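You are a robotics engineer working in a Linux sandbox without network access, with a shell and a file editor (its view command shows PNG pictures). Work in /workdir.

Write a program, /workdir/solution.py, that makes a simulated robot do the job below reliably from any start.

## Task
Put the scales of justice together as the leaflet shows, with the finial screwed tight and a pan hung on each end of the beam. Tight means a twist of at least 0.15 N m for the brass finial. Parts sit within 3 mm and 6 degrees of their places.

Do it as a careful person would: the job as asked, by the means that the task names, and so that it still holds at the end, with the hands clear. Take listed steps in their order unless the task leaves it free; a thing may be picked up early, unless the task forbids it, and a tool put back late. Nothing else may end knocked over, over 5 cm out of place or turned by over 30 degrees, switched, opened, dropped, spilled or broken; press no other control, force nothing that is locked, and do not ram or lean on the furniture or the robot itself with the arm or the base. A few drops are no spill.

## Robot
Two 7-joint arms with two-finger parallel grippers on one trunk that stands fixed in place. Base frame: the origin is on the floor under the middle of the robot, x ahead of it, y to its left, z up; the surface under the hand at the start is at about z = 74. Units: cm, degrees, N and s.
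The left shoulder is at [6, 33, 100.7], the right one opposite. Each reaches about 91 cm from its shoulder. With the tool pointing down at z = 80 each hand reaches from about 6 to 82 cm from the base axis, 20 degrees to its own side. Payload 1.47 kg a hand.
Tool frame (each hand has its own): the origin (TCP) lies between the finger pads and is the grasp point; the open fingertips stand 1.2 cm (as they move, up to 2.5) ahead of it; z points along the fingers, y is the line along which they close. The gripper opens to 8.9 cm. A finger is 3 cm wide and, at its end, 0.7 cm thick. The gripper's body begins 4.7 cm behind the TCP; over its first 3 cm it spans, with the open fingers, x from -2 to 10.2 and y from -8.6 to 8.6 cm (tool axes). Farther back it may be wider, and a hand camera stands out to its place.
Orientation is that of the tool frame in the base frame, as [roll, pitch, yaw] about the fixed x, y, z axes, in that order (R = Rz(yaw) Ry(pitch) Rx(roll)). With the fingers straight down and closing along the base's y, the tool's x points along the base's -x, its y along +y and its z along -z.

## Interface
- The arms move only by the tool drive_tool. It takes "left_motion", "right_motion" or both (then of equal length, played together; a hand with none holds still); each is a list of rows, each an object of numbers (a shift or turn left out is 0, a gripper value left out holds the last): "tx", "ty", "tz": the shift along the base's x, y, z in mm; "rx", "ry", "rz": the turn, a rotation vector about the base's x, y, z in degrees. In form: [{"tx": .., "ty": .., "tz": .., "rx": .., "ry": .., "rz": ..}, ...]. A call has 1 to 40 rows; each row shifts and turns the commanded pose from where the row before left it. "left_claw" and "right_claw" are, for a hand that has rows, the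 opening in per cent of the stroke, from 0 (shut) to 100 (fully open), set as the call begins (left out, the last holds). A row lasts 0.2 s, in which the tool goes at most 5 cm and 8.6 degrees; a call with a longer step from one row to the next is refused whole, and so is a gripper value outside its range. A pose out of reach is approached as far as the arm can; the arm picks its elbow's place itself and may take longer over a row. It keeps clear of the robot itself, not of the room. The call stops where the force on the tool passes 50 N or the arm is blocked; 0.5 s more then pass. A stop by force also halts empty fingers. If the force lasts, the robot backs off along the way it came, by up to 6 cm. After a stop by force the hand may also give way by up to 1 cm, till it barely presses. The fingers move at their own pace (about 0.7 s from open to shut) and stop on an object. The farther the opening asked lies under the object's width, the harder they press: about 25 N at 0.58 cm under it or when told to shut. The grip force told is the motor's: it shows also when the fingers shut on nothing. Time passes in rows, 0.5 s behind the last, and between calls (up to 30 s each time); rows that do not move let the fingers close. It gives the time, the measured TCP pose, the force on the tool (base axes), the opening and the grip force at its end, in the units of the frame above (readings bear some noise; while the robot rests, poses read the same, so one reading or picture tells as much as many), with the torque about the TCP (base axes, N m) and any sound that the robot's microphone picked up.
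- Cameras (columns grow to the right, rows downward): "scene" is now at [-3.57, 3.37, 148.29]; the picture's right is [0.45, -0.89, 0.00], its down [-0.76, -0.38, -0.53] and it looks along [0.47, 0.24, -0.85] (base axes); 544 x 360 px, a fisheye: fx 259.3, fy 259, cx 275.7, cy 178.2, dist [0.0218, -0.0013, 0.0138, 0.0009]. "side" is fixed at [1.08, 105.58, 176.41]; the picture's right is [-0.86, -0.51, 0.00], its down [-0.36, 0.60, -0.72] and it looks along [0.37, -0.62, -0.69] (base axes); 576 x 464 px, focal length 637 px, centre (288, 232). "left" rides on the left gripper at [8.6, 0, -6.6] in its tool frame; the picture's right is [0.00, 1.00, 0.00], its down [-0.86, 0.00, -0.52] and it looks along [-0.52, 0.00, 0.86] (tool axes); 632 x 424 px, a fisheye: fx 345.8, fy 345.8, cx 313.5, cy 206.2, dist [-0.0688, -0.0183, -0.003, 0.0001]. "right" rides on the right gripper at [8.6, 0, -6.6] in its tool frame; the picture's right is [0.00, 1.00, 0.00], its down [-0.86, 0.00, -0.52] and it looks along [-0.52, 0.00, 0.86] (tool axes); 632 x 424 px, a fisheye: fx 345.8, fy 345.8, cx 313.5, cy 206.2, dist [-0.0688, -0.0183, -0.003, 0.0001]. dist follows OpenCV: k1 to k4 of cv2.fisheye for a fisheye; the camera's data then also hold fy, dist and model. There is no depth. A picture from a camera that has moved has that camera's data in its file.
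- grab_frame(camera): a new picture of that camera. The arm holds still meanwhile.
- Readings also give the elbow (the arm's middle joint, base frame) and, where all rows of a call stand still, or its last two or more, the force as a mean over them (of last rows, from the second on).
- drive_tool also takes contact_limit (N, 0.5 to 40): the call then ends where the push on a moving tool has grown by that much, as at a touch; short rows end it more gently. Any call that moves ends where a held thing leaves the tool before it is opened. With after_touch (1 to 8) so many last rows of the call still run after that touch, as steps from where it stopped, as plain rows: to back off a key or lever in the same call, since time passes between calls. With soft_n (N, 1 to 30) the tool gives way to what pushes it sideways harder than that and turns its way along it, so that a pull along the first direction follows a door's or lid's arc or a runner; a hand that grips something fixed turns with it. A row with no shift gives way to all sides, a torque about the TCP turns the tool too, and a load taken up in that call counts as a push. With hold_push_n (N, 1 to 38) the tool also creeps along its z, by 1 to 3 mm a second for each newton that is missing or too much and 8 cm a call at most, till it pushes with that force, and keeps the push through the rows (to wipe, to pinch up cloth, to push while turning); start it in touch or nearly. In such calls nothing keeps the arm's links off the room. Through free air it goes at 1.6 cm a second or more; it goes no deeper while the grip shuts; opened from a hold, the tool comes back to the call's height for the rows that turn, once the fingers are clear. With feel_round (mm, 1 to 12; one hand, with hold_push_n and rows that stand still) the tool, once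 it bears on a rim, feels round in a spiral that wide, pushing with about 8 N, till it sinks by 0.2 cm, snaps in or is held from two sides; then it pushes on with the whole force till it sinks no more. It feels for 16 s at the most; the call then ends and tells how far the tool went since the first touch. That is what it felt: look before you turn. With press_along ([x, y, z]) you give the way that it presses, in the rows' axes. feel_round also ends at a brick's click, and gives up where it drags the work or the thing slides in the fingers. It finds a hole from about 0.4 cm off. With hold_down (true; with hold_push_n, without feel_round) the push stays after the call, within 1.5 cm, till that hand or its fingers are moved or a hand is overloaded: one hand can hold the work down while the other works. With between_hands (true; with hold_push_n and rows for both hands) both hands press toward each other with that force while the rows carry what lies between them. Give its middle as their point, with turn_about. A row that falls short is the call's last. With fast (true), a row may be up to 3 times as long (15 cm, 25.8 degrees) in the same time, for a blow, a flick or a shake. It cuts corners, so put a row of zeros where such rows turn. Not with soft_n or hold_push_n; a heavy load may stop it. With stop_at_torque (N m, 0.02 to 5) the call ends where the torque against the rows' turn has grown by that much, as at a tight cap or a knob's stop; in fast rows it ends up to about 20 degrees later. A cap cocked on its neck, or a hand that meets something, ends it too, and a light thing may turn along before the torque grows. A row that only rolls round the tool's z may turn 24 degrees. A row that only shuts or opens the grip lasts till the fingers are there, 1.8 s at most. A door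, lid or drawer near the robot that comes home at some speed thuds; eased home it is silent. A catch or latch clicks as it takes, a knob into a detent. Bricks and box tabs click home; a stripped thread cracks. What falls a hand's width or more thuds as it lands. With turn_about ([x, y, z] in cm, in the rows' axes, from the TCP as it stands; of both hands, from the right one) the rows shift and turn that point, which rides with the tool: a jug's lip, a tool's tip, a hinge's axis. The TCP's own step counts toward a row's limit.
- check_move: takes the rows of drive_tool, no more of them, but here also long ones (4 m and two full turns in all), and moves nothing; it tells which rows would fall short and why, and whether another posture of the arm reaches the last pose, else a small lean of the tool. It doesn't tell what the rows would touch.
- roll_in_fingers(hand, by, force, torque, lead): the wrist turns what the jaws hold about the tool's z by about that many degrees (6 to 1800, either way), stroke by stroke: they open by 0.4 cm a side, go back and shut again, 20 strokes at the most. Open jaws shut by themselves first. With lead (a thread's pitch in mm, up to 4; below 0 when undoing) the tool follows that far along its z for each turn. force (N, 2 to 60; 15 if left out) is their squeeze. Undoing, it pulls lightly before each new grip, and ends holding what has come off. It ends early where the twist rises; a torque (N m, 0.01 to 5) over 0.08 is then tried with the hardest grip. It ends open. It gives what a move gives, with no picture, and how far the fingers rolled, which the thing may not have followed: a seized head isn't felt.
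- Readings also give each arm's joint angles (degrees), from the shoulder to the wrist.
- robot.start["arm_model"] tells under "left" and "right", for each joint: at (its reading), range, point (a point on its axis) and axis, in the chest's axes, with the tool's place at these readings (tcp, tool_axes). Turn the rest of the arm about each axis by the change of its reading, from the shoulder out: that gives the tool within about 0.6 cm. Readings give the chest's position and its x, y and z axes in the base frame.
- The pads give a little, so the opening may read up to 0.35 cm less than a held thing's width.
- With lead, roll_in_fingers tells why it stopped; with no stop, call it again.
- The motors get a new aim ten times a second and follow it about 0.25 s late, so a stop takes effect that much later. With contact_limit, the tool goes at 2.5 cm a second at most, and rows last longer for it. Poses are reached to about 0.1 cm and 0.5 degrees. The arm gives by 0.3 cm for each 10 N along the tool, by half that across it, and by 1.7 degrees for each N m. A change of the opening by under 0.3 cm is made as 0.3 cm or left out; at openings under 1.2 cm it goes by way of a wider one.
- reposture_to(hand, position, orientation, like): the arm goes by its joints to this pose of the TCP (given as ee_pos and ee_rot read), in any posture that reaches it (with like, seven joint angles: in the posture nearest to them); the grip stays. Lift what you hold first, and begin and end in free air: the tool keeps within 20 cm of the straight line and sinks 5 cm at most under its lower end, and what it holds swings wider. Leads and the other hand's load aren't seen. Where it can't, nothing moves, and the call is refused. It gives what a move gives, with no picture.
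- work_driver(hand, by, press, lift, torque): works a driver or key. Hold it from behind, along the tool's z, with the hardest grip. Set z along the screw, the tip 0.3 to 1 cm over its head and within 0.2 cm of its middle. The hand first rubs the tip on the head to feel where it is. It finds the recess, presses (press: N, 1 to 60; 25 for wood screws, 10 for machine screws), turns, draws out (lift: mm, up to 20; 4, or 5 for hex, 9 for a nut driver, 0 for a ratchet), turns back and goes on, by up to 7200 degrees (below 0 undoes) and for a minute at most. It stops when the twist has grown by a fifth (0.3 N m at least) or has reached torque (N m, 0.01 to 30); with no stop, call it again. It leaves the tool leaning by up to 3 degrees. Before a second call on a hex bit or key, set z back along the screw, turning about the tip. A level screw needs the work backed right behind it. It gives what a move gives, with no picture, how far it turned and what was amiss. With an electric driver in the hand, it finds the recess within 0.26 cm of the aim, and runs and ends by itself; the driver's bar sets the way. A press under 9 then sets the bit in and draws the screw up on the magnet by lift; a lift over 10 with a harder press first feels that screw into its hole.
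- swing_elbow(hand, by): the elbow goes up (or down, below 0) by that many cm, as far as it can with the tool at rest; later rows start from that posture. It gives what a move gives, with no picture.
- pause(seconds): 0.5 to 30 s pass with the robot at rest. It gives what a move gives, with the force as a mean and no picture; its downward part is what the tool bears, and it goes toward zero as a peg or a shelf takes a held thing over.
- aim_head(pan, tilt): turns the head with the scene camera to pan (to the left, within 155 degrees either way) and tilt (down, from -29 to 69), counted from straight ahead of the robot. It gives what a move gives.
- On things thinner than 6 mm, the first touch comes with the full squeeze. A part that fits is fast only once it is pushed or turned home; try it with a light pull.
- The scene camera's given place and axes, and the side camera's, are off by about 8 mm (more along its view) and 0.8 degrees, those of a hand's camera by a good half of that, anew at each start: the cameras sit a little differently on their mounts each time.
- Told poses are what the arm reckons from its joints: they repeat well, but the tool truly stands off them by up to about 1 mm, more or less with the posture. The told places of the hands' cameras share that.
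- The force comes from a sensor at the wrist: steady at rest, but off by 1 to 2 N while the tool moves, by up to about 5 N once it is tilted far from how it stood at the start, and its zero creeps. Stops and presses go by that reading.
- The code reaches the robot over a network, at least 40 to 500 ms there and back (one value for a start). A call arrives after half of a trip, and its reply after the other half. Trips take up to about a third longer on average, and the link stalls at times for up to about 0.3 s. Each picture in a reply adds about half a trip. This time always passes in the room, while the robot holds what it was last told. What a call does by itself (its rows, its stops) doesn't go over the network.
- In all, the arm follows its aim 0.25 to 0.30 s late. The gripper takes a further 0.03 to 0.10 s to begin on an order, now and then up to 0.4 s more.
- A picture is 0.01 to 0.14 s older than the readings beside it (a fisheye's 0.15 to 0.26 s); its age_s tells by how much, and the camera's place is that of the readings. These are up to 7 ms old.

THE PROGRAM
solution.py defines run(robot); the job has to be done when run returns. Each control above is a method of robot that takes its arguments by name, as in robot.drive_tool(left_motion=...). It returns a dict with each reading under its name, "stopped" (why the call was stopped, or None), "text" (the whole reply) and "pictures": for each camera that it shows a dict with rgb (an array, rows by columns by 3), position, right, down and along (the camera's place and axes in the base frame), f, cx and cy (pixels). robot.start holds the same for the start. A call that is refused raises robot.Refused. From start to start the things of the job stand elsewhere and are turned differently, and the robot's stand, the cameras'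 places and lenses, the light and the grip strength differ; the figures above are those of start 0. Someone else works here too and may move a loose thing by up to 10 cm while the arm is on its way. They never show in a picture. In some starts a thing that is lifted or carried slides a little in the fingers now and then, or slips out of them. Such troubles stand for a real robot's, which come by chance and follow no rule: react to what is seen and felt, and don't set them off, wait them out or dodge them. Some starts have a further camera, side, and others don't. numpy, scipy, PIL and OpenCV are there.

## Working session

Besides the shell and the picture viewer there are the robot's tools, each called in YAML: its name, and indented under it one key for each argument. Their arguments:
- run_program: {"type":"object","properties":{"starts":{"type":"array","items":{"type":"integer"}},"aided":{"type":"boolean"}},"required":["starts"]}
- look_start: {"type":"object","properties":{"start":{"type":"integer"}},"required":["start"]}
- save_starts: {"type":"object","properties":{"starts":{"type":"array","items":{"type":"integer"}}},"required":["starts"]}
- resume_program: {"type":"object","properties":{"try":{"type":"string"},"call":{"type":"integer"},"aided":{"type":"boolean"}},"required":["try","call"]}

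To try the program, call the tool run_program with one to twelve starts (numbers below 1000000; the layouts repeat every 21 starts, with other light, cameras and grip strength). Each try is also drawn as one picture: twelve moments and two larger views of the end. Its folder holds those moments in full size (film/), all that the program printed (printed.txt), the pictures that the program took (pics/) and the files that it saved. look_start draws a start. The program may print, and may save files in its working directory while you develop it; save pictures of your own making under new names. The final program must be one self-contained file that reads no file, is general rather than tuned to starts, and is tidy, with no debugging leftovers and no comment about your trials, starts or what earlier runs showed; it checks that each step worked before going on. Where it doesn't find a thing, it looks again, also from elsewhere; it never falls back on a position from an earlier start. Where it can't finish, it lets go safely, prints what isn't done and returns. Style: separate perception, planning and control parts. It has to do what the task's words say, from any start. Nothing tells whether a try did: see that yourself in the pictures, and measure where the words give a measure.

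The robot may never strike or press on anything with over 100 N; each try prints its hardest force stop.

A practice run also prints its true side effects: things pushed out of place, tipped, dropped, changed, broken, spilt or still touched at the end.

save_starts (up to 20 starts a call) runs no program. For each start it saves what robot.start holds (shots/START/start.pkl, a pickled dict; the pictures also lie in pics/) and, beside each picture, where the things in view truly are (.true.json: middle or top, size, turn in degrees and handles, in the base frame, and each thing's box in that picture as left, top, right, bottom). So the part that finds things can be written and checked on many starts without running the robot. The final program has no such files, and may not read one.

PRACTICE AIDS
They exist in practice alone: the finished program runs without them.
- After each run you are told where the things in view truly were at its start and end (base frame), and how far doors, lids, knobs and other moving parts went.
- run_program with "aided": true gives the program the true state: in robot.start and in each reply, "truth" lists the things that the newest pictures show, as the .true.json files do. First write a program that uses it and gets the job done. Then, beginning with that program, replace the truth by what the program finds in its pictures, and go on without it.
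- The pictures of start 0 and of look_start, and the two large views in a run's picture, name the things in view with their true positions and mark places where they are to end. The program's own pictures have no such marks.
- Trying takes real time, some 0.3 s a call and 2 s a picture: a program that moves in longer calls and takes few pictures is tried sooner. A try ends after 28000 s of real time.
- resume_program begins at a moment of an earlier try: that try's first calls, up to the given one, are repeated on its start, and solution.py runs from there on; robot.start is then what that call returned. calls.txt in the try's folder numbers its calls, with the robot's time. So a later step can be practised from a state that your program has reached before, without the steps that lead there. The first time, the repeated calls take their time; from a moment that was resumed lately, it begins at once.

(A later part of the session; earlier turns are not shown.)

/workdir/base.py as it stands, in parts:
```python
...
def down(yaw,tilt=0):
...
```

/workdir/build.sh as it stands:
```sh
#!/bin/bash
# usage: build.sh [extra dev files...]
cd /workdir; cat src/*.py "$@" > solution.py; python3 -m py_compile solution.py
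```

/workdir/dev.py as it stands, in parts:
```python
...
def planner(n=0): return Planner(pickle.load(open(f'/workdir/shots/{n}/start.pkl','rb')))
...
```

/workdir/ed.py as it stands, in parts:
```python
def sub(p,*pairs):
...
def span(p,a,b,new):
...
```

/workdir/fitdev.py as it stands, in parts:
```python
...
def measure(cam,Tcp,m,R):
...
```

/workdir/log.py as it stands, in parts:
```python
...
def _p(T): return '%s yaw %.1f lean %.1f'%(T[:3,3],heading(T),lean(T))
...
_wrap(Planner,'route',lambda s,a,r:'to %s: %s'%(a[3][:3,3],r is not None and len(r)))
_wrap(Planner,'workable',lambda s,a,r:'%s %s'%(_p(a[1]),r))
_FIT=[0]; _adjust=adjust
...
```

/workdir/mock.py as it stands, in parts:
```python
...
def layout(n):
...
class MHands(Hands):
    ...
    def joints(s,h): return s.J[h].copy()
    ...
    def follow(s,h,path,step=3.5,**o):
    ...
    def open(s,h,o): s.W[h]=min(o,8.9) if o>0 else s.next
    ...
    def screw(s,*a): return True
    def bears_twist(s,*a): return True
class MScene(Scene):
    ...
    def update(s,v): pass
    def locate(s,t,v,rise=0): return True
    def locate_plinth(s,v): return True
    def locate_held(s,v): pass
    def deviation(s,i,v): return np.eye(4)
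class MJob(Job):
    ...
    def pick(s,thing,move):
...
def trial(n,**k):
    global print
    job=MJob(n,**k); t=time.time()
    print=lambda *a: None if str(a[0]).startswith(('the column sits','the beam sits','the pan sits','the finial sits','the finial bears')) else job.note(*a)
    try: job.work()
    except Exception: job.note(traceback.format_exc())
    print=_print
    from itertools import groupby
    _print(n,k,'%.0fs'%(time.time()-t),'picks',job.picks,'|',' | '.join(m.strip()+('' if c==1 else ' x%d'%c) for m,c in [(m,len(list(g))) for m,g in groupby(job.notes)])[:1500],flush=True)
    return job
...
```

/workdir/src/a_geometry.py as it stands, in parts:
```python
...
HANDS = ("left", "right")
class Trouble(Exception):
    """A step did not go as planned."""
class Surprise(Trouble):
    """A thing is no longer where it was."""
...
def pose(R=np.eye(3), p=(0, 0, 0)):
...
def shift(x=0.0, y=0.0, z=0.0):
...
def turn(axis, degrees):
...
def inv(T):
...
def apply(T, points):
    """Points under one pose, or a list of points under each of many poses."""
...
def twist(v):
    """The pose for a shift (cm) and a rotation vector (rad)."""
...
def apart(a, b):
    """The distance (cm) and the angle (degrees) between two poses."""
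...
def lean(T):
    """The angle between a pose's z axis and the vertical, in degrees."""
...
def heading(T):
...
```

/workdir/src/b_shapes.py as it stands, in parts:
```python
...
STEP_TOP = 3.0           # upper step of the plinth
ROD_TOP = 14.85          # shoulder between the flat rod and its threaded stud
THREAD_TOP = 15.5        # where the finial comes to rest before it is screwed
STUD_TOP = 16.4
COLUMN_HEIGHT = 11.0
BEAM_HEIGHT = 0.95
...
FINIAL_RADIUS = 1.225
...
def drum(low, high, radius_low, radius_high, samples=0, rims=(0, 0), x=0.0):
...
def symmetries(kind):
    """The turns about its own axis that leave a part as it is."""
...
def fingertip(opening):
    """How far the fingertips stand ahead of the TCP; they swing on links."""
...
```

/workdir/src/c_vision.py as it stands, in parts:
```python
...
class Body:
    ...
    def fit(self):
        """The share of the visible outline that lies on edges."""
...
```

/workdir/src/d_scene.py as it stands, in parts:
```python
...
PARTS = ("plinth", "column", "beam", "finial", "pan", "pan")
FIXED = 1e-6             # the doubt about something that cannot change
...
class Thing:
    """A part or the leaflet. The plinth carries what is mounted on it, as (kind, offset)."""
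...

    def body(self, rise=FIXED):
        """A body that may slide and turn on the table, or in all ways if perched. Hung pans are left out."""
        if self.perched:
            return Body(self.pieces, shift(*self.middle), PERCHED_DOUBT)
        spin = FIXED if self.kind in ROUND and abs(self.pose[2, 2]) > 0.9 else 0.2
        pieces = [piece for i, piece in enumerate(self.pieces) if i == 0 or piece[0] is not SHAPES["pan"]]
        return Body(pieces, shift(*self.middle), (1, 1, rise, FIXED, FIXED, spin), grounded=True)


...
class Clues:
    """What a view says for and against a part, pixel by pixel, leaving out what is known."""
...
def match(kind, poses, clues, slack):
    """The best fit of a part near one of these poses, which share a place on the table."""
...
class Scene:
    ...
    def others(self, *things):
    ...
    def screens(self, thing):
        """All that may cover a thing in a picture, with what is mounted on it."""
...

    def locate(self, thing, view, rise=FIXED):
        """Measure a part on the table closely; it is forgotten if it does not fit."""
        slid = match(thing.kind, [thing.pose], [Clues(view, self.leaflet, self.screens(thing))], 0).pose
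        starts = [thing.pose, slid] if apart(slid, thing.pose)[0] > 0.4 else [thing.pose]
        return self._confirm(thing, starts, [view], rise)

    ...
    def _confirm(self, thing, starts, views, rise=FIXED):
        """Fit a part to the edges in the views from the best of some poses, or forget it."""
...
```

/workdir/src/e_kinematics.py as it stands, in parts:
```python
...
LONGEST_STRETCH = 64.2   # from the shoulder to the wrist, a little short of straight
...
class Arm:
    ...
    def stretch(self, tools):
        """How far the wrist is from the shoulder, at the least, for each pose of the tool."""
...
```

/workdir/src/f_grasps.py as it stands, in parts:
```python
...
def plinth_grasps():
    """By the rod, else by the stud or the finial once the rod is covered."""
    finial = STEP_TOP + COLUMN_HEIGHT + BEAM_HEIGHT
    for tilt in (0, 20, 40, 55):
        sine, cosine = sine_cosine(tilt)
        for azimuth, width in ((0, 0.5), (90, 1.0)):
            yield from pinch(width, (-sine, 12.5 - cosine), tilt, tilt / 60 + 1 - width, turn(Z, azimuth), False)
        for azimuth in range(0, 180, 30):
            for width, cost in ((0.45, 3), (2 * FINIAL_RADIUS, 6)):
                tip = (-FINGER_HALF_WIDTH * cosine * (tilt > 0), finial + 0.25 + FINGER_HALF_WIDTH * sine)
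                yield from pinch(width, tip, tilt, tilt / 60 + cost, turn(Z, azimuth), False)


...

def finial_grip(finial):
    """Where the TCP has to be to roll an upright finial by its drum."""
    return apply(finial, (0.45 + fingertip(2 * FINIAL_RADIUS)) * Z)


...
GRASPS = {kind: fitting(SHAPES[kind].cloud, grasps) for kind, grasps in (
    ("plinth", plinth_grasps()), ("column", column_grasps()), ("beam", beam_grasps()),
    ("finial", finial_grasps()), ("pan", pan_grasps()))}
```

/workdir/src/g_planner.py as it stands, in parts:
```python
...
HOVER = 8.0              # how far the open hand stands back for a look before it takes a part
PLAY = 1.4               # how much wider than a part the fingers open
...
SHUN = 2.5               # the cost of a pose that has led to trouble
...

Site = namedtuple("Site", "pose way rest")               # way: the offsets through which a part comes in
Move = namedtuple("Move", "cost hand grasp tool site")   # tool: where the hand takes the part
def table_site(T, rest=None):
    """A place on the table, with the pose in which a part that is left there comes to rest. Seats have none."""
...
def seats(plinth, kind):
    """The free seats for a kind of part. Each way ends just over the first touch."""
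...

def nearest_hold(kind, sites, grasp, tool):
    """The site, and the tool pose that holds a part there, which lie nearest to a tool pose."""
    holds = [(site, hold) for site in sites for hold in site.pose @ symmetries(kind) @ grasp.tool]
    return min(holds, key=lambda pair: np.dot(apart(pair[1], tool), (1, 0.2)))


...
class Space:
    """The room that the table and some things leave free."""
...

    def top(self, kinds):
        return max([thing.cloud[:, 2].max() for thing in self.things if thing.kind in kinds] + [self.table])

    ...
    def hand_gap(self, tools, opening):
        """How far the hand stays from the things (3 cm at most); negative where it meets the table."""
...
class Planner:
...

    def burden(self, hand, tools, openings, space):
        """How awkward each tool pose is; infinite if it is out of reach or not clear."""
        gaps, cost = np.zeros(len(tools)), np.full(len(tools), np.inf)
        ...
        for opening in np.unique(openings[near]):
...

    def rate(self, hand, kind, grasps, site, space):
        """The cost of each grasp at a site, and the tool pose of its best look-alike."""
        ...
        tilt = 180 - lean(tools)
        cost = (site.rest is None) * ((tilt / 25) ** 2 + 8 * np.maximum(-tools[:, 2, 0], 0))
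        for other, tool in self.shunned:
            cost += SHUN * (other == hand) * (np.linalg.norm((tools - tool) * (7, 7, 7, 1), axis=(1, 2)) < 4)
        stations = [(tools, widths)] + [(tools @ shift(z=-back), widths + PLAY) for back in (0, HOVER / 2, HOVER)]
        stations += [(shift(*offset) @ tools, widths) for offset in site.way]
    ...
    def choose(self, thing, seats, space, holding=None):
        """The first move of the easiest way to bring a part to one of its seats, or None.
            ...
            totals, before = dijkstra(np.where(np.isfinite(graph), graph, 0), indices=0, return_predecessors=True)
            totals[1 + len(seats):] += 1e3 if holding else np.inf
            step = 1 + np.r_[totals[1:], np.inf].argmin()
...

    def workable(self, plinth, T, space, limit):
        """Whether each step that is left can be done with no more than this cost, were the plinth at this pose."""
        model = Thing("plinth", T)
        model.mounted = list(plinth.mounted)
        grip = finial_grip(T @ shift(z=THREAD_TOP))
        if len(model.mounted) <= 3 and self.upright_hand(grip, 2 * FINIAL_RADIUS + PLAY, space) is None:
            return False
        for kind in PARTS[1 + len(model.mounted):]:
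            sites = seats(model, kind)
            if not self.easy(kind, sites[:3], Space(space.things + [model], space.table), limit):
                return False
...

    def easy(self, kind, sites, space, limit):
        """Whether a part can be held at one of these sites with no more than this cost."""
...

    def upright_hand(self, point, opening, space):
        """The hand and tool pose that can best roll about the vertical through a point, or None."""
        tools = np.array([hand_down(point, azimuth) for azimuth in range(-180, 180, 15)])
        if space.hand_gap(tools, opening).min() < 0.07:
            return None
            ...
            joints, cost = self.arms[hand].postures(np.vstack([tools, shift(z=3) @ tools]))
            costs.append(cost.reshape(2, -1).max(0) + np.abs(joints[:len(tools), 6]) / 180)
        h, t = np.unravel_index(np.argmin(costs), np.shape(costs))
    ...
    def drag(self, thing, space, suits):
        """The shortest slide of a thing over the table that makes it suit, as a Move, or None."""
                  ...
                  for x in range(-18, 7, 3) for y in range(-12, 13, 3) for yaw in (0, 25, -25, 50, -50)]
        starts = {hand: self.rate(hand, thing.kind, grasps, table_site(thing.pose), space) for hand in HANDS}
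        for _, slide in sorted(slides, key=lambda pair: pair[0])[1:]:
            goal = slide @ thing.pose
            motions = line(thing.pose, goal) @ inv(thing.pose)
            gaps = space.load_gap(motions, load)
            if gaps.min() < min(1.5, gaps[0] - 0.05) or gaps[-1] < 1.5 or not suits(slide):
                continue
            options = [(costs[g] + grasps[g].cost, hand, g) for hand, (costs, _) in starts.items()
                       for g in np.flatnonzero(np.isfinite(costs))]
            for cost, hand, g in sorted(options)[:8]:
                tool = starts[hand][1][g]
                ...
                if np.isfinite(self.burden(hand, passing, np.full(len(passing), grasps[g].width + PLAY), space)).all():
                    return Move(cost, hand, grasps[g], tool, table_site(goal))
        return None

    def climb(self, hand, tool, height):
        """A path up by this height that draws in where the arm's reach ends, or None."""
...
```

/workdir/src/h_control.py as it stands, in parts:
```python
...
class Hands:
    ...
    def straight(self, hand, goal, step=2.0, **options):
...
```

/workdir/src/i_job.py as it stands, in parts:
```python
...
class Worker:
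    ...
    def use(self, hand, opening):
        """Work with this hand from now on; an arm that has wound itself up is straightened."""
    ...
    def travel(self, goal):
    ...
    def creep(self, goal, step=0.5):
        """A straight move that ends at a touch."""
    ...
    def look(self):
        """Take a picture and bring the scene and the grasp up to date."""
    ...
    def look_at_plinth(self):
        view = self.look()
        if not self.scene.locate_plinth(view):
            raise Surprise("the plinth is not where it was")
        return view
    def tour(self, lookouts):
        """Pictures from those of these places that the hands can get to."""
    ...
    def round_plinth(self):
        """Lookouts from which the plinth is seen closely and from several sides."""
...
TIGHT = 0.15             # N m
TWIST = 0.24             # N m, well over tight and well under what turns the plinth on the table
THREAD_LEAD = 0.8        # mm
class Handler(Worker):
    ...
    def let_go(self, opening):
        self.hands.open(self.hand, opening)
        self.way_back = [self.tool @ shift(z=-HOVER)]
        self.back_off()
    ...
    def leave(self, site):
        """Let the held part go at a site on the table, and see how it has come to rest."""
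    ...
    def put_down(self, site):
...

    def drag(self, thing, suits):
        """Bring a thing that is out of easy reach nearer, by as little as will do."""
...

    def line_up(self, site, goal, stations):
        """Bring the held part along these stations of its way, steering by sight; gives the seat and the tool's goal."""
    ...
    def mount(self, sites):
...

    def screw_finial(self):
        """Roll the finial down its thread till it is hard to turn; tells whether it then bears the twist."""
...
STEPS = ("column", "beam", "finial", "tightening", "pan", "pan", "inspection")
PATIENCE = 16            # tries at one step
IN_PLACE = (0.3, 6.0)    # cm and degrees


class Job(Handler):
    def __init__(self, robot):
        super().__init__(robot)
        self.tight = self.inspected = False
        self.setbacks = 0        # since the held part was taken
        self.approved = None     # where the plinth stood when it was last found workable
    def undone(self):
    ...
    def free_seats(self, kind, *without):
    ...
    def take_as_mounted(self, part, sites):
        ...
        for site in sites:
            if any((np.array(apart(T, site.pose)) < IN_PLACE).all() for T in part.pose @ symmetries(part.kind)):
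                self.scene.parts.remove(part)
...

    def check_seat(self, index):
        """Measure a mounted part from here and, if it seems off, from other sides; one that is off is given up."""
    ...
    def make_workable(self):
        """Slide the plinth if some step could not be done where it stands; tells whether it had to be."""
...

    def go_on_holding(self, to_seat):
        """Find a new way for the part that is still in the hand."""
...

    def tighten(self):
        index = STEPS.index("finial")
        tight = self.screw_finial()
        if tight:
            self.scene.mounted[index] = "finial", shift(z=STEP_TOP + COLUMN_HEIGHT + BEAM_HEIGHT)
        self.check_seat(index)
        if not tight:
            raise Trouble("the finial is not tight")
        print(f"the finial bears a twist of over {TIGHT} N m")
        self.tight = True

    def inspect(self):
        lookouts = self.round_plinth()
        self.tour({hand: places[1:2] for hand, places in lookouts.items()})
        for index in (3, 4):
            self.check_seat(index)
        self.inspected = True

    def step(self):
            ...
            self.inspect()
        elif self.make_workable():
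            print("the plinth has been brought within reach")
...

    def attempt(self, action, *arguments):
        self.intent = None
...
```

```bash
cd /workdir && cat > t.py <<'E'
from mock import *
st,parts=layout(6); P=Planner(st)
th=[Thing(*p) for p in parts]; f=th[5]; sp=Space([t for t in th if t is not f],74)
G=[g for g in GRASPS['finial'] if g.width>3]; print(len(G))
for g in G[::2]:
    tools=f.pose@symmetries('finial')@g.tool
    for T in tools:
        if lean(T)>120:
            st_=[T,T@shift(z=-4),T@shift(z=-8),shift(z=2.5)@T]
            print((180-lean(T)).round(),T[:3,2].round(2),[P.arms[h].stretch(np.array(st_)).round(1) for h in HANDS[:1]],sp.hand_gap(np.array(st_),g.width+PLAY).round(2))
E
python3 t.py
```

```text
4
45.0 [ 0.69 -0.17 -0.71] [array([53.2, 49.8, 46.6, 52.7])] [-1.   -1.82 -2.21 -1.41]
30.0 [ 0.49 -0.12 -0.87] [array([56.5, 54.2, 52.2, 56.3])] [1.02 1.02 1.19 1.85]
15.0 [ 0.25 -0.06 -0.97] [array([61.9, 60.9, 60.1, 61.9])] [3. 3. 3. 3.]
0.0 [ 0. -0. -1.] [array([68.5, 68.7, 69.2, 68.6])] [1.87 3.   3.   2.33]
15.0 [-0.25  0.06 -0.97] [array([75.7, 77. , 78.4, 75.9])] [-0.11  0.56  1.1   0.67]
30.0 [-0.49  0.12 -0.87] [array([82.9, 85.1, 87.3, 83. ])] [-2.28 -2.15 -1.75 -1.1 ]
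45.0 [-0.69  0.17 -0.71] [array([89.7, 92.5, 95.4, 89.7])] [-1.   -3.46 -4.12 -2.49]
60.0 [-0.84  0.21 -0.5 ] [array([ 95.7,  99. , 102.4,  95.5])] [-1. -1. -1. -1.]
45.0 [ 0.69 -0.17 -0.71] [array([53.6, 50.3, 47.1, 53.1])] [-1.41 -1.82 -2.21 -1.41]
30.0 [ 0.49 -0.12 -0.87] [array([57.1, 54.9, 52.9, 56.9])] [1.82 1.2  1.19 2.32]
15.0 [ 0.25 -0.06 -0.97] [array([62.6, 61.6, 60.9, 62.6])] [3. 3. 3. 3.]
0.0 [ 0. -0. -1.] [array([69.3, 69.5, 69.9, 69.4])] [1.47 2.57 3.   2.33]
15.0 [-0.25  0.06 -0.97] [array([76.5, 77.7, 79.2, 76.6])] [-0.62  0.45  0.9   0.22]
30.0 [-0.49  0.12 -0.87] [array([83.6, 85.7, 88. , 83.7])] [-1.   -2.15 -1.75 -1.9 ]
45.0 [-0.69  0.17 -0.71] [array([90.3, 93.1, 96. , 90.2])] [-1.   -3.93 -4.36 -2.49]
60.0 [-0.84  0.21 -0.5 ] [array([ 96.1,  99.5, 102.9,  96. ])] [-1. -1. -1. -1.]
```

```bash
cd /workdir && python3 - <<'E'
from ed import *
sub('b_shapes.py',("THREAD_TOP = 15.5 ","FINIAL_SEAT = 14.95      # where the finial is tight on the beam\nTHREAD_TOP = 15.5 "))
sub('f_grasps.py',("    finial = STEP_TOP + COLUMN_HEIGHT + BEAM_HEIGHT\n",""),("finial + 0.25 + FINGER","FINIAL_SEAT + 0.25 + FINGER"),
('''def finial_grip(finial):
    """Where the TCP has to be to roll an upright finial by its drum."""
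    return apply(finial, (0.45 + fingertip(2 * FINIAL_RADIUS)) * Z)''','''def finial_grip(plinth):
    """Where the TCP has to be to roll the finial by its drum, for this pose of the plinth."""
    return apply(plinth, (THREAD_TOP + 0.45 + fingertip(2 * FINIAL_RADIUS)) * Z)'''))
span('d_scene.py','    def locate(self, thing, view','    def locate_held','''    def locate(self, thing, views, rise=FIXED):
        """Measure a part closely; it is forgotten if it does not fit."""
        if thing not in self.parts:
            return False
        slid = match(thing.kind, [thing.pose], [Clues(views[-1], self.leaflet, self.screens(thing))], 0).pose
        starts = [thing.pose, slid] if apart(slid, thing.pose)[0] > 0.4 else [thing.pose]
        return self._confirm(thing, starts, views, rise)

    def locate_plinth(self, views):
        """Measure the plinth closely against this camera, and how far the beam has turned in its play."""
        plinth = self.plinth
        if not self.locate(plinth, views, rise=0.1):
            return False
        for index, (kind, offset) in enumerate(self.mounted):
            deviation = self.deviation(index, views) if kind == "beam" else None
            if deviation is not None:
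                self.mounted[index] = kind, offset @ turn(Z, heading(deviation))
                return self._confirm(plinth, [plinth.pose], views, 0.1)
        return True

''')
sub('g_planner.py',
("""Site = namedtuple("Site", "pose way rest")               # way: the offsets through which a part comes in""",
 """Site = namedtuple("Site", "pose way rest")               # way: the offsets through which a part comes in, if lifted"""),
("""def nearest_hold(""","""def stages(plinth, T):
    \"\"\"Each kind that is yet to be mounted, with the scales as they would stand by then at this pose.\"\"\"
    mounted = list(plinth.mounted)
    for kind in PARTS[1 + len(mounted):]:
        model = Thing("plinth", T)
        model.mounted = list(mounted)
        yield kind, model
        mounted.append((kind, inv(T) @ seats(model, kind)[0].pose))


def nearest_hold("""),
("""        Holding is the hand and the grasp, if the part is in a hand already; with no way to a seat it is put down.\"\"\"""",
 """        With no seats given it is put aside. Holding is the hand and the grasp, if the part
        is in a hand already; with no way to a seat it is then put aside as well.\"\"\""""),
("1e3 if holding else np.inf","1e3 if holding or not seats else np.inf"),
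("""        starts = {hand: self.rate(hand, thing.kind, grasps, table_site(thing.pose), space) for hand in HANDS}
        for _, slide in sorted(slides, key=lambda pair: pair[0])[1:]:
""","""        starts = {hand: self.rate(hand, thing.kind, grasps, table_site(thing.pose), space) for hand in HANDS}
        options = sorted((costs[g] + grasps[g].cost, hand, g) for hand, (costs, _) in starts.items()
                         for g in np.flatnonzero(np.isfinite(costs)))
        for _, slide in sorted(slides, key=lambda pair: pair[0])[1:] if options else []:
"""),
("""            options = [(costs[g] + grasps[g].cost, hand, g) for hand, (costs, _) in starts.items()
                       for g in np.flatnonzero(np.isfinite(costs))]
            for cost, hand, g in sorted(options)[:8]:""","""            for cost, hand, g in options[:8]:"""),
("return Move(cost, hand, grasps[g], tool, table_site(goal))","return Move(cost, hand, grasps[g], tool, Site(goal, [], goal))"),
("""    def climb(self""","""    def retreat(self, hand, tool):
        \"\"\"The pose to which a hand draws back along its fingers, as far as the arm's reach lets it.\"\"\"
        tools = tool @ pose(p=np.outer(np.linspace(HOVER, 3, 6), -Z))
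        within = self.arms[hand].stretch(tools) < LONGEST_STRETCH + 0.3
        return tools[within.argmax() if within.any() else -1]

    def climb(self"""))
span('g_planner.py','    def workable(','    def easy(','''    def workable(self, plinth, T, space, limit):
        """Whether each step that is left can be done with no more than this cost, were the plinth at this pose."""
        if len(plinth.mounted) <= 3 and self.upright_hand(finial_grip(T), 2 * FINIAL_RADIUS + PLAY, space) is None:
            return False
        return all(self.easy(kind, seats(model, kind)[:3], space.plus(model), limit) for kind, model in stages(plinth, T))

    def takeable(self, thing, space, limit=8):
        return self.easy(thing.kind, [table_site(thing.pose)], space, limit)

''')
sub('g_planner.py',("""    def top(self, kinds):""","""    def plus(self, thing):
        return Space(self.things + [thing], self.table)

    def top(self, kinds):"""))
sub('d_scene.py',("""    def body(self, rise=FIXED):""","""    def moved(self, motion):
        \"\"\"A copy, as it would stand after a motion.\"\"\"
        copy = Thing(self.kind, motion @ self.pose)
        copy.mounted = list(self.mounted)
        return copy

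    def body(self, rise=FIXED):"""))
span('g_planner.py','def stages(','def nearest_hold(','''def stages(plinth):
    """Each kind that is yet to be mounted, with the scales as they will stand by then."""
    for kind in PARTS[1 + len(plinth.mounted):]:
        yield kind, plinth
        plinth = plinth.moved(np.eye(4))
        plinth.mounted.append((kind, inv(plinth.pose) @ seats(plinth, kind)[0].pose))


''')
span('g_planner.py','    def workable(','    def takeable(','''    def workable(self, plinth, space, limit):
        """Whether each step that is left can be done with no more than this cost."""
        if len(plinth.mounted) <= 3 and self.upright_hand(finial_grip(plinth.pose), space) is None:
            return False
        return all(self.easy(kind, seats(model, kind)[:3], space.plus(model), limit) for kind, model in stages(plinth))

''')
sub('g_planner.py',("def upright_hand(self, point, opening, space):","def upright_hand(self, point, space):"),
("can best roll about the vertical through a point, or None","can best roll the finial with the TCP at this point, or None"),
("space.hand_gap(tools, opening).min() < 0.07","space.hand_gap(tools, 2 * FINIAL_RADIUS + PLAY).min() < 0.07"),
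("gaps[-1] < 1.5 or not suits(slide)","gaps[-1] < 1.5 or not suits(thing.moved(slide))"),
("""            costs.append(cost.reshape(2, -1).max(0) + np.abs(joints[:len(tools), 6]) / 180)""",
"""            costs.append(cost.reshape(2, -1).max(0) + np.abs(joints[:len(tools), 6]) / 180 + self.shun(hand, tools))"""),
("""        cost = (site.rest is None) * ((tilt / 25) ** 2 + 8 * np.maximum(-tools[:, 2, 0], 0))
        for other, tool in self.shunned:
            cost += SHUN * (other == hand) * (np.linalg.norm((tools - tool) * (7, 7, 7, 1), axis=(1, 2)) < 4)
""","""        cost = (site.rest is None) * ((tilt / 25) ** 2 + 8 * np.maximum(-tools[:, 2, 0], 0)) + self.shun(hand, tools)
"""),
("""    def burden(self""","""    def shun(self, hand, tools):
        \"\"\"The extra cost of tool poses within about 4 cm or 25 degrees of those that led to trouble.\"\"\"
        return sum(SHUN * (np.linalg.norm((tools - tool) * (7, 7, 7, 1), axis=(1, 2)) < 4)
                   for other, tool in self.shunned if other == hand)

    def burden(self"""))
sub('i_job.py',
("if not self.scene.locate_plinth(view):","if not self.scene.locate_plinth([view]):"),
("""        view = self.look()
        if thing not in self.scene.parts or not self.scene.locate(thing, view):
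            raise""","""        if not self.scene.locate(thing, [self.look()]):
            raise"""),
("""        view = self.look()
        if thing not in self.scene.parts or not self.scene.locate(thing, view):
            self.scene.forget""","""        if not self.scene.locate(thing, [self.look()]):
            self.scene.forget"""),
("self.way_back = [self.tool @ shift(z=-HOVER)]","self.way_back = [self.planner.retreat(self.hand, self.tool)]"))
span('i_job.py','    def drag(self, thing, suits):','    def line_up(','''    def drag(self, site):
        """Slide the held part over the table; the heavy plinth is eased off it a little."""
        held = self.scene.held
        _, goal = nearest_hold(held.kind, [site], self.grasp, site.pose @ inv(held.pose) @ self.tool)
        raised = shift(z=0.5 if held.kind == "plinth" else 0.05)
        self.hands.follow(self.hand, raised @ np.array([self.tool, goal]), 0.8)
        self.hands.straight(self.hand, goal)
        self.leave(site)

''')
span('i_job.py','    def screw_finial(self):','\n\n# -----','''    def grip_finial(self):
        """Set a hand upright round the finial's drum."""
        self.intent = self.planner.upright_hand(finial_grip(self.scene.plinth.pose), self.space())
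        if self.intent is None:
            raise Trouble("no hand can stand upright over the finial")
        hand, tool = self.intent
        self.use(hand, 2 * FINIAL_RADIUS + PLAY)
        self.travel(shift(z=3) @ tool)
        self.look_at_plinth()
        grip = finial_grip(self.scene.plinth.pose)
        if np.linalg.norm(grip - tool[:3, 3]) > 1:
            raise Surprise("the finial is not where it was")
        tool = pose(tool[:3, :3], grip)
        self.hands.straight(hand, shift(z=2.8) @ tool)
        self.way_back = [shift(z=3) @ tool]
        self.creep(tool)

    def screw_finial(self):
        """Roll the finial down its thread till it is hard to turn; tells whether it then bears the twist."""
        self.grip_finial()
        try:
            stiff = any(self.hands.screw(self.hand, 1800, TWIST, THREAD_LEAD) for _ in range(4))
            return stiff and self.hands.bears_twist(self.hand, 1.2 * TIGHT)
        finally:
            self.let_go(2 * FINIAL_RADIUS + PLAY)

    def loosen_finial(self):
        self.grip_finial()
        try:
            self.hands.screw(self.hand, -540, 2 * TWIST, -THREAD_LEAD)
        finally:
            self.let_go(2 * FINIAL_RADIUS + PLAY)
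''')
span('i_job.py','    def check_seat(self, index):','    def go_on_holding(','''    def measure(self, index):
        """How far a mounted part is from its seat, seen from here and, if it seems off, from other sides."""
        deviation = self.scene.deviation(index, [self.look_at_plinth()])
        if not in_place(deviation):
            views = self.tour(self.round_plinth())
            if not views or not self.scene.locate_plinth(views):
                raise Surprise("the plinth is not where it was")
            deviation = self.scene.deviation(index, views)
        return deviation

    def check_seat(self, index):
        """Make sure that a part is in its place; one that is not will be looked for and mounted anew."""
        kind, deviation = self.scene.mounted[index][0], self.measure(index)
        if not in_place(deviation, 1.4 if kind == "pan" else 1):
            del self.scene.mounted[index]
            self.scene.fallen.add(kind)
            raise Surprise(f"the {kind} is not seen in its place")
        distance, angle = apart(deviation, np.eye(4))
        print(f"the {kind} sits {10 * distance:.1f} mm and {angle:.1f} degrees from its place")

    def carry_out(self, thing, move):
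        self.setbacks = 0
        self.pick(thing, move)
        self.deliver(move.site)

    def deliver(self, site):
        if site.rest is None:
            self.mount(self.free_seats(self.scene.held.kind))
            self.check_seat(len(self.scene.mounted) - 1)
        elif site.way:
            self.put_down(site)
        else:
            self.drag(site)

    def slide_plinth(self, suits=lambda plinth: True):
        """The shortest slide of the plinth to where it suits and the rest of the job is easy, or None."""
        plinth, bare = self.scene.plinth, self.space(*self.scene.parts)
        return self.planner.drag(plinth, self.space(plinth),
                                 lambda moved: suits(moved) and self.planner.workable(moved, bare, 3.5))

    def prepare(self):
        """A thing that should be moved before the next step, and the move, or None.

        That is the plinth if it is out of easy reach, or a part that the growing scales would shield."""
        plinth, bare = self.scene.plinth, self.space(*self.scene.parts)
        if self.approved is None or apart(self.approved, plinth.pose)[0] > 1:
            move = None if self.planner.workable(plinth, bare, 6) else self.slide_plinth()
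            if move:
                return plinth, move
            self.approved = plinth.pose
        for kind, model in list(stages(plinth))[1:]:
            for thing in self.scene.parts:
                if thing.kind == kind and not self.planner.takeable(thing, bare.plus(model)):
                    move = self.planner.choose(thing, [], self.space(thing))
                    if move:
                        return thing, move
        return None

    def fetch(self, kind):
        """A part of this kind and the first move that brings it to its seat, else something that makes room for it."""
        things = [thing for thing in self.scene.parts if thing.kind == kind]
        options = [(thing, self.free_seats(kind, thing)) for thing in things]
        options = [(thing, sites and self.planner.choose(thing, sites, self.space(thing))) for thing, sites in options]
        options = [(thing, move) for thing, move in options if move]
        if options:
            return min(options, key=lambda option: option[1].cost)
        for thing in things:
            for other, move in self.ways_to_make_room(thing):
                if move:
                    return other, move
        raise Trouble(f"the {kind} is out of reach")

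    def ways_to_make_room(self, thing):
        """Draw a part nearer, or clear away what stands close to it or to its seat."""
        plinth, space = self.scene.plinth, self.space(thing)
        takeable = self.planner.takeable(thing, space)
        if not takeable:
            yield thing, self.planner.drag(thing, space, lambda moved: self.planner.takeable(moved, space, 2))
        centre = (plinth if takeable else thing).middle
        for other in sorted(self.scene.others(thing), key=lambda other: np.linalg.norm((other.middle - centre)[:2])):
            if other is plinth and not takeable:
                rest = self.space(thing, plinth)
                yield plinth, self.slide_plinth(lambda moved: self.planner.takeable(thing, rest.plus(moved), 4))
            elif other is not plinth and np.linalg.norm((other.middle - centre)[:2]) < 25:
                yield other, self.planner.choose(other, [], self.space(other))
        yield plinth, self.slide_plinth()

''')
span('i_job.py','    def tighten(self):','    def inspect(','''    def tighten(self):
        """Screw the finial home. If it turns stiff while it is still high, it is undone for a new try."""
        mounted, index = self.scene.mounted, STEPS.index("finial")
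        stiff = self.screw_finial()
        mounted[index] = "finial", shift(z=FINIAL_SEAT)
        if not in_place(self.measure(index)):
            mounted[index] = "finial", shift(z=THREAD_TOP)
            if stiff:
                self.loosen_finial()
            if self.measure(index) is None:
                self.check_seat(index)
            raise Trouble("the finial has not gone down its thread")
        if not stiff:
            raise Trouble("the finial is not tight")
        print(f"the finial is home and bears a twist of over {TIGHT} N m")
        self.tight = True

''')
span('i_job.py','        elif self.make_workable():','    def attempt(','''        elif job := self.prepare():
            self.carry_out(*job)
        elif self.undone()[0] == "tightening":
            self.tighten()
        else:
            self.carry_out(*self.fetch(self.undone()[0]))

''')
sub('i_job.py',("""IN_PLACE = (0.3, 6.0)    # cm and degrees

""","""IN_PLACE = (0.3, 6.0)    # cm and degrees


def in_place(deviation, slack=1.0):
    \"\"\"Whether a part that is seen so far from its seat counts as mounted; slack allows for a rough measure.\"\"\"
    return deviation is not None and (np.array(apart(deviation, np.eye(4))) < slack * np.array(IN_PLACE)).all()

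"""),
("if any((np.array(apart(T, site.pose)) < IN_PLACE).all() for T in part.pose @ symmetries(part.kind)):","if any(in_place(inv(site.pose) @ T) for T in part.pose @ symmetries(part.kind)):"))
s=open('log.py').read()
s=s.replace("lambda s,a,r:'%s %s'%(_p(a[1]),r))","lambda s,a,r:'%s %s'%(_p(a[0].pose),r))"); open('log.py','w').write(s)
s=open('mock.py').read()
s=s.replace("'the finial bears'","'the finial is home'").replace("def locate(s,t,v,rise=0): return True","def locate(s,t,v,rise=0): return t in s.parts"); open('mock.py','w').write(s)
E
./build.sh; (python3 mock.py "range(0,21,2)" > /tmp/m0.txt & python3 mock.py "range(1,21,2)" > /tmp/m1.txt; wait; cat /tmp/m0.txt /tmp/m1.txt)
```

```text
0 {} 30s picks 7 | The scales are put together.
2 {} 40s picks 6 | The scales are put together.
4 {} 34s picks 7 | The scales are put together.
6 {} 35s picks 7 | The scales are put together.
8 {} 36s picks 6 | The scales are put together.
10 {} 31s picks 6 | The scales are put together.
12 {} 25s picks 6 | The scales are put together.
14 {} 39s picks 6 | The scales are put together.
16 {} 37s picks 6 | The scales are put together.
18 {} 35s picks 7 | The scales are put together.
20 {} 41s picks 7 | The scales are put together.
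1 {} 37s picks 7 | The scales are put together.
3 {} 37s picks 7 | The scales are put together.
5 {} 36s picks 7 | The scales are put together.
7 {} 29s picks 7 | The scales are put together.
9 {} 42s picks 7 | The scales are put together.
11 {} 45s picks 8 | The scales are put together.
13 {} 35s picks 8 | The scales are put together.
15 {} 36s picks 5 | The scales are put together.
17 {} 26s picks 6 | The scales are put together.
19 {} 41s picks 7 | The scales are put together.
```

```bash
cd /workdir && ./build.sh log.py && rm -rf /tmp/mk && mkdir /tmp/mk && (nice -n 19 python3 mock.py "range(21)" "seed=1,drops=3,moves=2" > /tmp/m0.txt 2>&1 &)
```

```text
(no output)
```

run_program:
  starts: [26,27,34,21,28,36]
  aided: true

```text
start 26: the program ran to its end; ended at 729 s after 218 calls; force stops 0; side effects: none; picture: runs/022_start26/film.png
truly, at the start (base frame, cm): marble plinth middle [76.4, 19.8, 82.2], turned 98.0 degrees; reeded column middle [70.9, 7.7, 79.5], turned 5.0 degrees; balance beam middle [66.6, -5.0, 75.2], turned 168.0 degrees; hanging pan middle [59.0, 33.8, 78.3], turned -142.0 degrees; hanging pan middle [66.1, -25.1, 78.3], turned -56.0 degrees; brass finial middle [53.4, 25.1, 75.2], turned 134.0 degrees
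truly, at the end (base frame, cm): marble plinth middle [73.3, 20.0, 82.2], turned 97.0 degrees; reeded column middle [73.3, 20.0, 82.5], turned 12.0 degrees; balance beam middle [73.3, 20.0, 89.2], turned 96.0 degrees; hanging pan middle [72.3, 28.4, 85.8], turned -85.0 degrees; hanging pan middle [74.2, 11.6, 85.8], turned -83.0 degrees; brass finial middle [73.3, 20.0, 90.9], turned 146.0 degrees
the column sits 1.4 mm and 0.2 degrees from its place
the beam sits 1.2 mm and 0.3 degrees from its place
the finial sits 1.8 mm and 0.1 degrees from its place
the finial is home and bears a twist of over 0.15 N m
the pan sits 2.4 mm and 0.8 degrees from its place
the pan has moved
the pan has moved
the pan has moved
the pan has moved
the pan has moved
the pan has moved
the pan sits 0.8 mm and 0.7 degrees from its place
the pan sits 1.8 mm and 1.9 degrees from its place
the pan sits 0.7 mm and 0.5 degrees from its place
The scales are put together.

start 27: the program ran to its end; ended at 639 s after 224 calls; force stops 0; side effects: none; picture: runs/022_start27/film.png
truly, at the start (base frame, cm): marble plinth middle [65.4, 21.3, 82.2], turned 159.0 degrees; reeded column middle [46.3, 24.5, 79.5], turned 150.0 degrees; balance beam middle [71.2, -4.0, 75.2], turned 85.0 degrees; hanging pan middle [57.0, 37.1, 78.3], turned -1.0 degrees; hanging pan middle [61.5, -3.2, 78.3], turned -38.0 degrees; brass finial middle [79.7, 13.8, 75.2], turned 76.0 degrees
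truly, at the end (base frame, cm): marble plinth middle [65.4, 20.9, 82.2], turned 160.0 degrees; reeded column middle [65.5, 20.9, 82.5], turned 137.0 degrees; balance beam middle [65.5, 20.9, 89.2], turned 159.0 degrees; hanging pan middle [73.4, 17.8, 85.8], turned -15.0 degrees; hanging pan middle [57.5, 24.0, 85.8], turned -23.0 degrees; brass finial middle [65.4, 20.9, 90.9], turned 134.0 degrees
the column sits 0.6 mm and 0.2 degrees from its place
the beam sits 0.8 mm and 0.3 degrees from its place
the finial sits 0.3 mm and 0.1 degrees from its place
the finial is home and bears a twist of over 0.15 N m
the pan sits 2.5 mm and 0.9 degrees from its place
the pan sits 1.9 mm and 4.9 degrees from its place
the pan sits 3.0 mm and 2.7 degrees from its place
the pan sits 3.2 mm and 4.4 degrees from its place
The scales are put together.

start 34: the program ran to its end; ended at 601 s after 224 calls; force stops 0; side effects: none; picture: runs/022_start34/film.png
truly, at the start (base frame, cm): marble plinth middle [63.7, 10.7, 82.2], turned -162.0 degrees; reeded column middle [50.7, 13.2, 79.5], turned 100.0 degrees; balance beam middle [81.6, -3.4, 75.2], turned 96.0 degrees; hanging pan middle [75.4, 28.4, 78.3], turned 56.0 degrees; hanging pan middle [57.1, -5.9, 78.3], turned -129.0 degrees; brass finial middle [61.6, 29.1, 75.2], turned -58.0 degrees
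truly, at the end (base frame, cm): marble plinth middle [63.7, 10.7, 82.2], turned -162.0 degrees; reeded column middle [63.7, 10.7, 82.5], turned 120.0 degrees; balance beam middle [63.7, 10.7, 89.2], turned 18.0 degrees; hanging pan middle [71.8, 13.3, 85.8], turned 19.0 degrees; hanging pan middle [55.6, 8.1, 85.8], turned -162.0 degrees; brass finial middle [63.7, 10.7, 90.9], turned 136.0 degrees
the column sits 1.4 mm and 0.3 degrees from its place
the beam sits 0.6 mm and 0.2 degrees from its place
the finial sits 0.7 mm and 0.1 degrees from its place
the finial is home and bears a twist of over 0.15 N m
the pan sits 1.2 mm and 0.7 degrees from its place
the pan sits 0.5 mm and 0.5 degrees from its place
the pan sits 2.0 mm and 0.8 degrees from its place
the pan sits 1.0 mm and 1.4 degrees from its place
The scales are put together.

start 21: the program ran to its end; ended at 1094 s after 437 calls; force stops 0; side effects: none; picture: runs/022_start21/film.png
truly, at the start (base frame, cm): marble plinth middle [66.9, 18.4, 82.2], turned -72.0 degrees; reeded column middle [76.3, 30.8, 79.5], turned -131.0 degrees; balance beam middle [46.7, 16.6, 75.2], turned 3.0 degrees; hanging pan middle [59.5, 62.9, 78.3], turned -24.0 degrees; hanging pan middle [54.7, -2.0, 78.3], turned 138.0 degrees; brass finial middle [66.5, 37.7, 75.2], turned 56.0 degrees
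truly, at the end (base frame, cm): marble plinth middle [61.9, 17.5, 82.2], turned -94.0 degrees; reeded column middle [61.9, 17.4, 82.5], turned 135.0 degrees; balance beam middle [61.9, 17.4, 89.2], turned -94.0 degrees; hanging pan middle [59.8, 73.4, 76.2], turned 4.0 degrees; hanging pan middle [62.5, 25.9, 85.8], turned 82.0 degrees; brass finial middle [61.9, 17.5, 90.9], turned 64.0 degrees
the column sits 0.5 mm and 0.2 degrees from its place
the fingers closed to 0.0 cm where the beam should be
the beam has moved
the beam sits 1.1 mm and 0.2 degrees from its place
the finial sits 0.3 mm and 0.2 degrees from its place
the finial is home and bears a twist of over 0.15 N m
the pan sits 1.7 mm and 0.9 degrees from its place
the pan has left the fingers
the pan has left the fingers
Not done: pan, inspection

start 28: the program ran to its end; ended at 642 s after 232 calls; force stops 0; side effects: none; picture: runs/022_start28/film.png
truly, at the start (base frame, cm): marble plinth middle [70.0, 1.7, 82.2], turned 91.0 degrees; reeded column middle [76.5, 22.6, 79.5], turned -10.0 degrees; balance beam middle [44.3, 5.9, 75.2], turned -154.0 degrees; hanging pan middle [54.1, 31.8, 78.3], turned -88.0 degrees; hanging pan middle [47.4, -10.6, 78.3], turned -79.0 degrees; brass finial middle [68.2, 37.8, 75.2], turned 127.0 degrees
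truly, at the end (base frame, cm): marble plinth middle [64.7, -4.4, 82.2], turned 94.0 degrees; reeded column middle [64.8, -4.3, 82.5], turned -24.0 degrees; balance beam middle [64.7, -4.4, 89.2], turned -86.0 degrees; hanging pan middle [64.2, 4.1, 85.8], turned -85.0 degrees; hanging pan middle [65.3, -12.8, 85.8], turned -88.0 degrees; brass finial middle [64.7, -4.4, 90.9], turned -46.0 degrees
the plinth is not where it was
the column sits 1.1 mm and 0.2 degrees from its place
the beam sits 0.7 mm and 0.2 degrees from its place
the finial sits 1.0 mm and 0.2 degrees from its place
the finial is home and bears a twist of over 0.15 N m
the pan sits 1.3 mm and 0.5 degrees from its place
the pan has left the fingers
the pan sits 2.8 mm and 3.8 degrees from its place
the pan sits 2.5 mm and 0.6 degrees from its place
the pan sits 2.4 mm and 0.1 degrees from its place
The scales are put together.

start 36: the program ran to its end; ended at 824 s after 310 calls; force stops 0; side effects: none; picture: runs/022_start36/film.png
truly, at the start (base frame, cm): marble plinth middle [69.3, 12.2, 82.2], turned 162.0 degrees; reeded column middle [71.0, 24.1, 79.5], turned -61.0 degrees; balance beam middle [77.9, -5.5, 75.2], turned 85.0 degrees; hanging pan middle [54.0, 25.7, 78.3], turned 164.0 degrees; hanging pan middle [57.1, -7.7, 78.3], turned 79.0 degrees; brass finial middle [58.1, 6.1, 75.2], turned -75.0 degrees
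truly, at the end (base frame, cm): marble plinth middle [69.3, 12.2, 82.2], turned 161.0 degrees; reeded column middle [69.3, 12.1, 82.5], turned -86.0 degrees; balance beam middle [69.3, 12.2, 89.2], turned -19.0 degrees; hanging pan middle [61.3, 15.0, 85.8], turned 160.0 degrees; hanging pan middle [77.3, 9.5, 85.8], turned 154.0 degrees; brass finial middle [69.3, 12.2, 90.9], turned 49.0 degrees
the column sits 0.5 mm and 0.1 degrees from its place
the beam has left the fingers
the beam sits 1.3 mm and 0.3 degrees from its place
the finial has to be taken another way
the finial has left the fingers
the finial has left the fingers
the finial sits 0.3 mm and 0.2 degrees from its place
the finial is home and bears a twist of over 0.15 N m
the pan has left the fingers
the pan sits 2.9 mm and 1.0 degrees from its place
the pan sits 1.7 mm and 2.2 degrees from its place
the pan sits 1.6 mm and 2.1 degrees from its place
the pan sits 1.5 mm and 3.3 degrees from its place
The scales are put together.
```

```bash
cat /tmp/m0.txt
```

```text
0 {'seed': 1, 'drops': 3, 'moves': 2} 27s picks 7 | MOVED beam [42.1  8.9 75.2] | the beam has moved | FALLS finial [48.6 28.5 75.9] lean 0 | the finial has left the fingers | The scales are put together.
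1 {'seed': 1, 'drops': 3, 'moves': 2} 42s picks 8 | MOVED finial [77.9 60.7 75.2] | the finial has moved | FALLS finial [53.9 -6.6 75.9] lean 0 | the finial has left the fingers | The scales are put together.
2 {'seed': 1, 'drops': 3, 'moves': 2} 171s picks 23 | MOVED column [74.5 37.  79.5] | the column has moved | FALLS column [78.9 46.6 79.5] lean 0 | the column has left the fingers | MOVED column [85.2 53.  79.5] | the column has moved | FALLS pan [66.6  6.3 76.3] lean 107 | the pan has left the fingers | Not done: pan, inspection
3 {'seed': 1, 'drops': 3, 'moves': 2} 173s picks 27 | FALLS column [56.8 28.4 79.5] lean 0 | the column has left the fingers | MOVED column [56.1 19.4 79.5] | the column has moved | FALLS finial [60.9 -6.3 75.2] lean 90 | the finial has left the fingers | MOVED finial [69.6 -4.  75.2] | the finial has moved | FALLS pan [63.  18.1 76.3] lean 107 | the pan has left the fingers | Not done: pan, inspection
4 {'seed': 1, 'drops': 3, 'moves': 2} 46s picks 9 | MOVED beam [53.5 -1.8 75.2] | the beam has moved | FALLS finial [ 47.6 -10.4  75.9] lean 0 | the finial has left the fingers | MOVED pan [79.2 34.9 78.3] | the pan has moved | The scales are put together.
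5 {'seed': 1, 'drops': 3, 'moves': 2} 182s picks 26 | FALLS column [62.1 13.7 75.8] lean 92 | the column has left the fingers | FALLS pan [69.7 34.  76.3] lean 107 | the pan has left the fingers | MOVED plinth [59.2 28.5 82.2] | the plinth has moved | MOVED plinth [51.4 20.9 82.2] | the plinth has moved | Not done: pan, inspection
6 {'seed': 1, 'drops': 3, 'moves': 2} 59s picks 11 | FALLS finial [77.5  7.  75.2] lean 90 | the finial has left the fingers | MOVED column [42.  32.4 79.5] | the column has moved | MOVED column [44.5 23.8 79.5] | the column has moved | FALLS finial [ 43.2 -11.7  75.2] lean 90 | the finial has left the fingers | FALLS finial [ 46.8 -12.2  75.9] lean 0 | the finial has left the fingers | The scales are put together.
7 {'seed': 1, 'drops': 3, 'moves': 2} 181s picks 25 | MOVED finial [59.4 39.9 75.2] | the finial has moved | FALLS finial [60.8 27.4 75.9] lean 0 | the finial has left the fingers | MOVED finial [63.3 18.7 75.9] | the finial has moved | FALLS pan [66.1 28.  76.3] lean 107 | the pan has left the fingers | Not done: pan, inspection
8 {'seed': 1, 'drops': 3, 'moves': 2} 36s picks 8 | MOVED beam [62.2 -6.  75.2] | the beam has moved | MOVED beam [70.  -1.4 75.2] | the beam has moved | The scales are put together.
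9 {'seed': 1, 'drops': 3, 'moves': 2} 162s picks 25 | FALLS finial [61.8 23.1 75.2] lean 90 | the finial has left the fingers | FALLS finial [ 30.5 -23.4  75.9] lean 0 | the finial has left the fingers | FALLS pan [ 58.8 -16.4  76.3] lean 107 | the pan has left the fingers | MOVED pan [57.5 30.1 78.3] | the pan has moved | MOVED plinth [42.2  2.6 82.2] | the plinth has moved | Not done: pan, inspection
10 {'seed': 1, 'drops': 3, 'moves': 2} 47s picks 9 | MOVED finial [70.5 22.4 75.2] | the finial has moved | MOVED finial [77.5 28.1 75.2] | the finial has moved | FALLS pan [65.2 23.6 78.3] lean 0 | the pan has left the fingers | The scales are put together.
11 {'seed': 1, 'drops': 3, 'moves': 2} 111s picks 17 | MOVED column [47.1 36.9 79.5] | the column has moved | FALLS beam [ 66.6 -21.   74.7] lean 121 | the beam has left the fingers | MOVED plinth [49.5 20.4 82.2] | the plinth has moved | Not done: beam, finial, tightening, pan, pan, inspection
```

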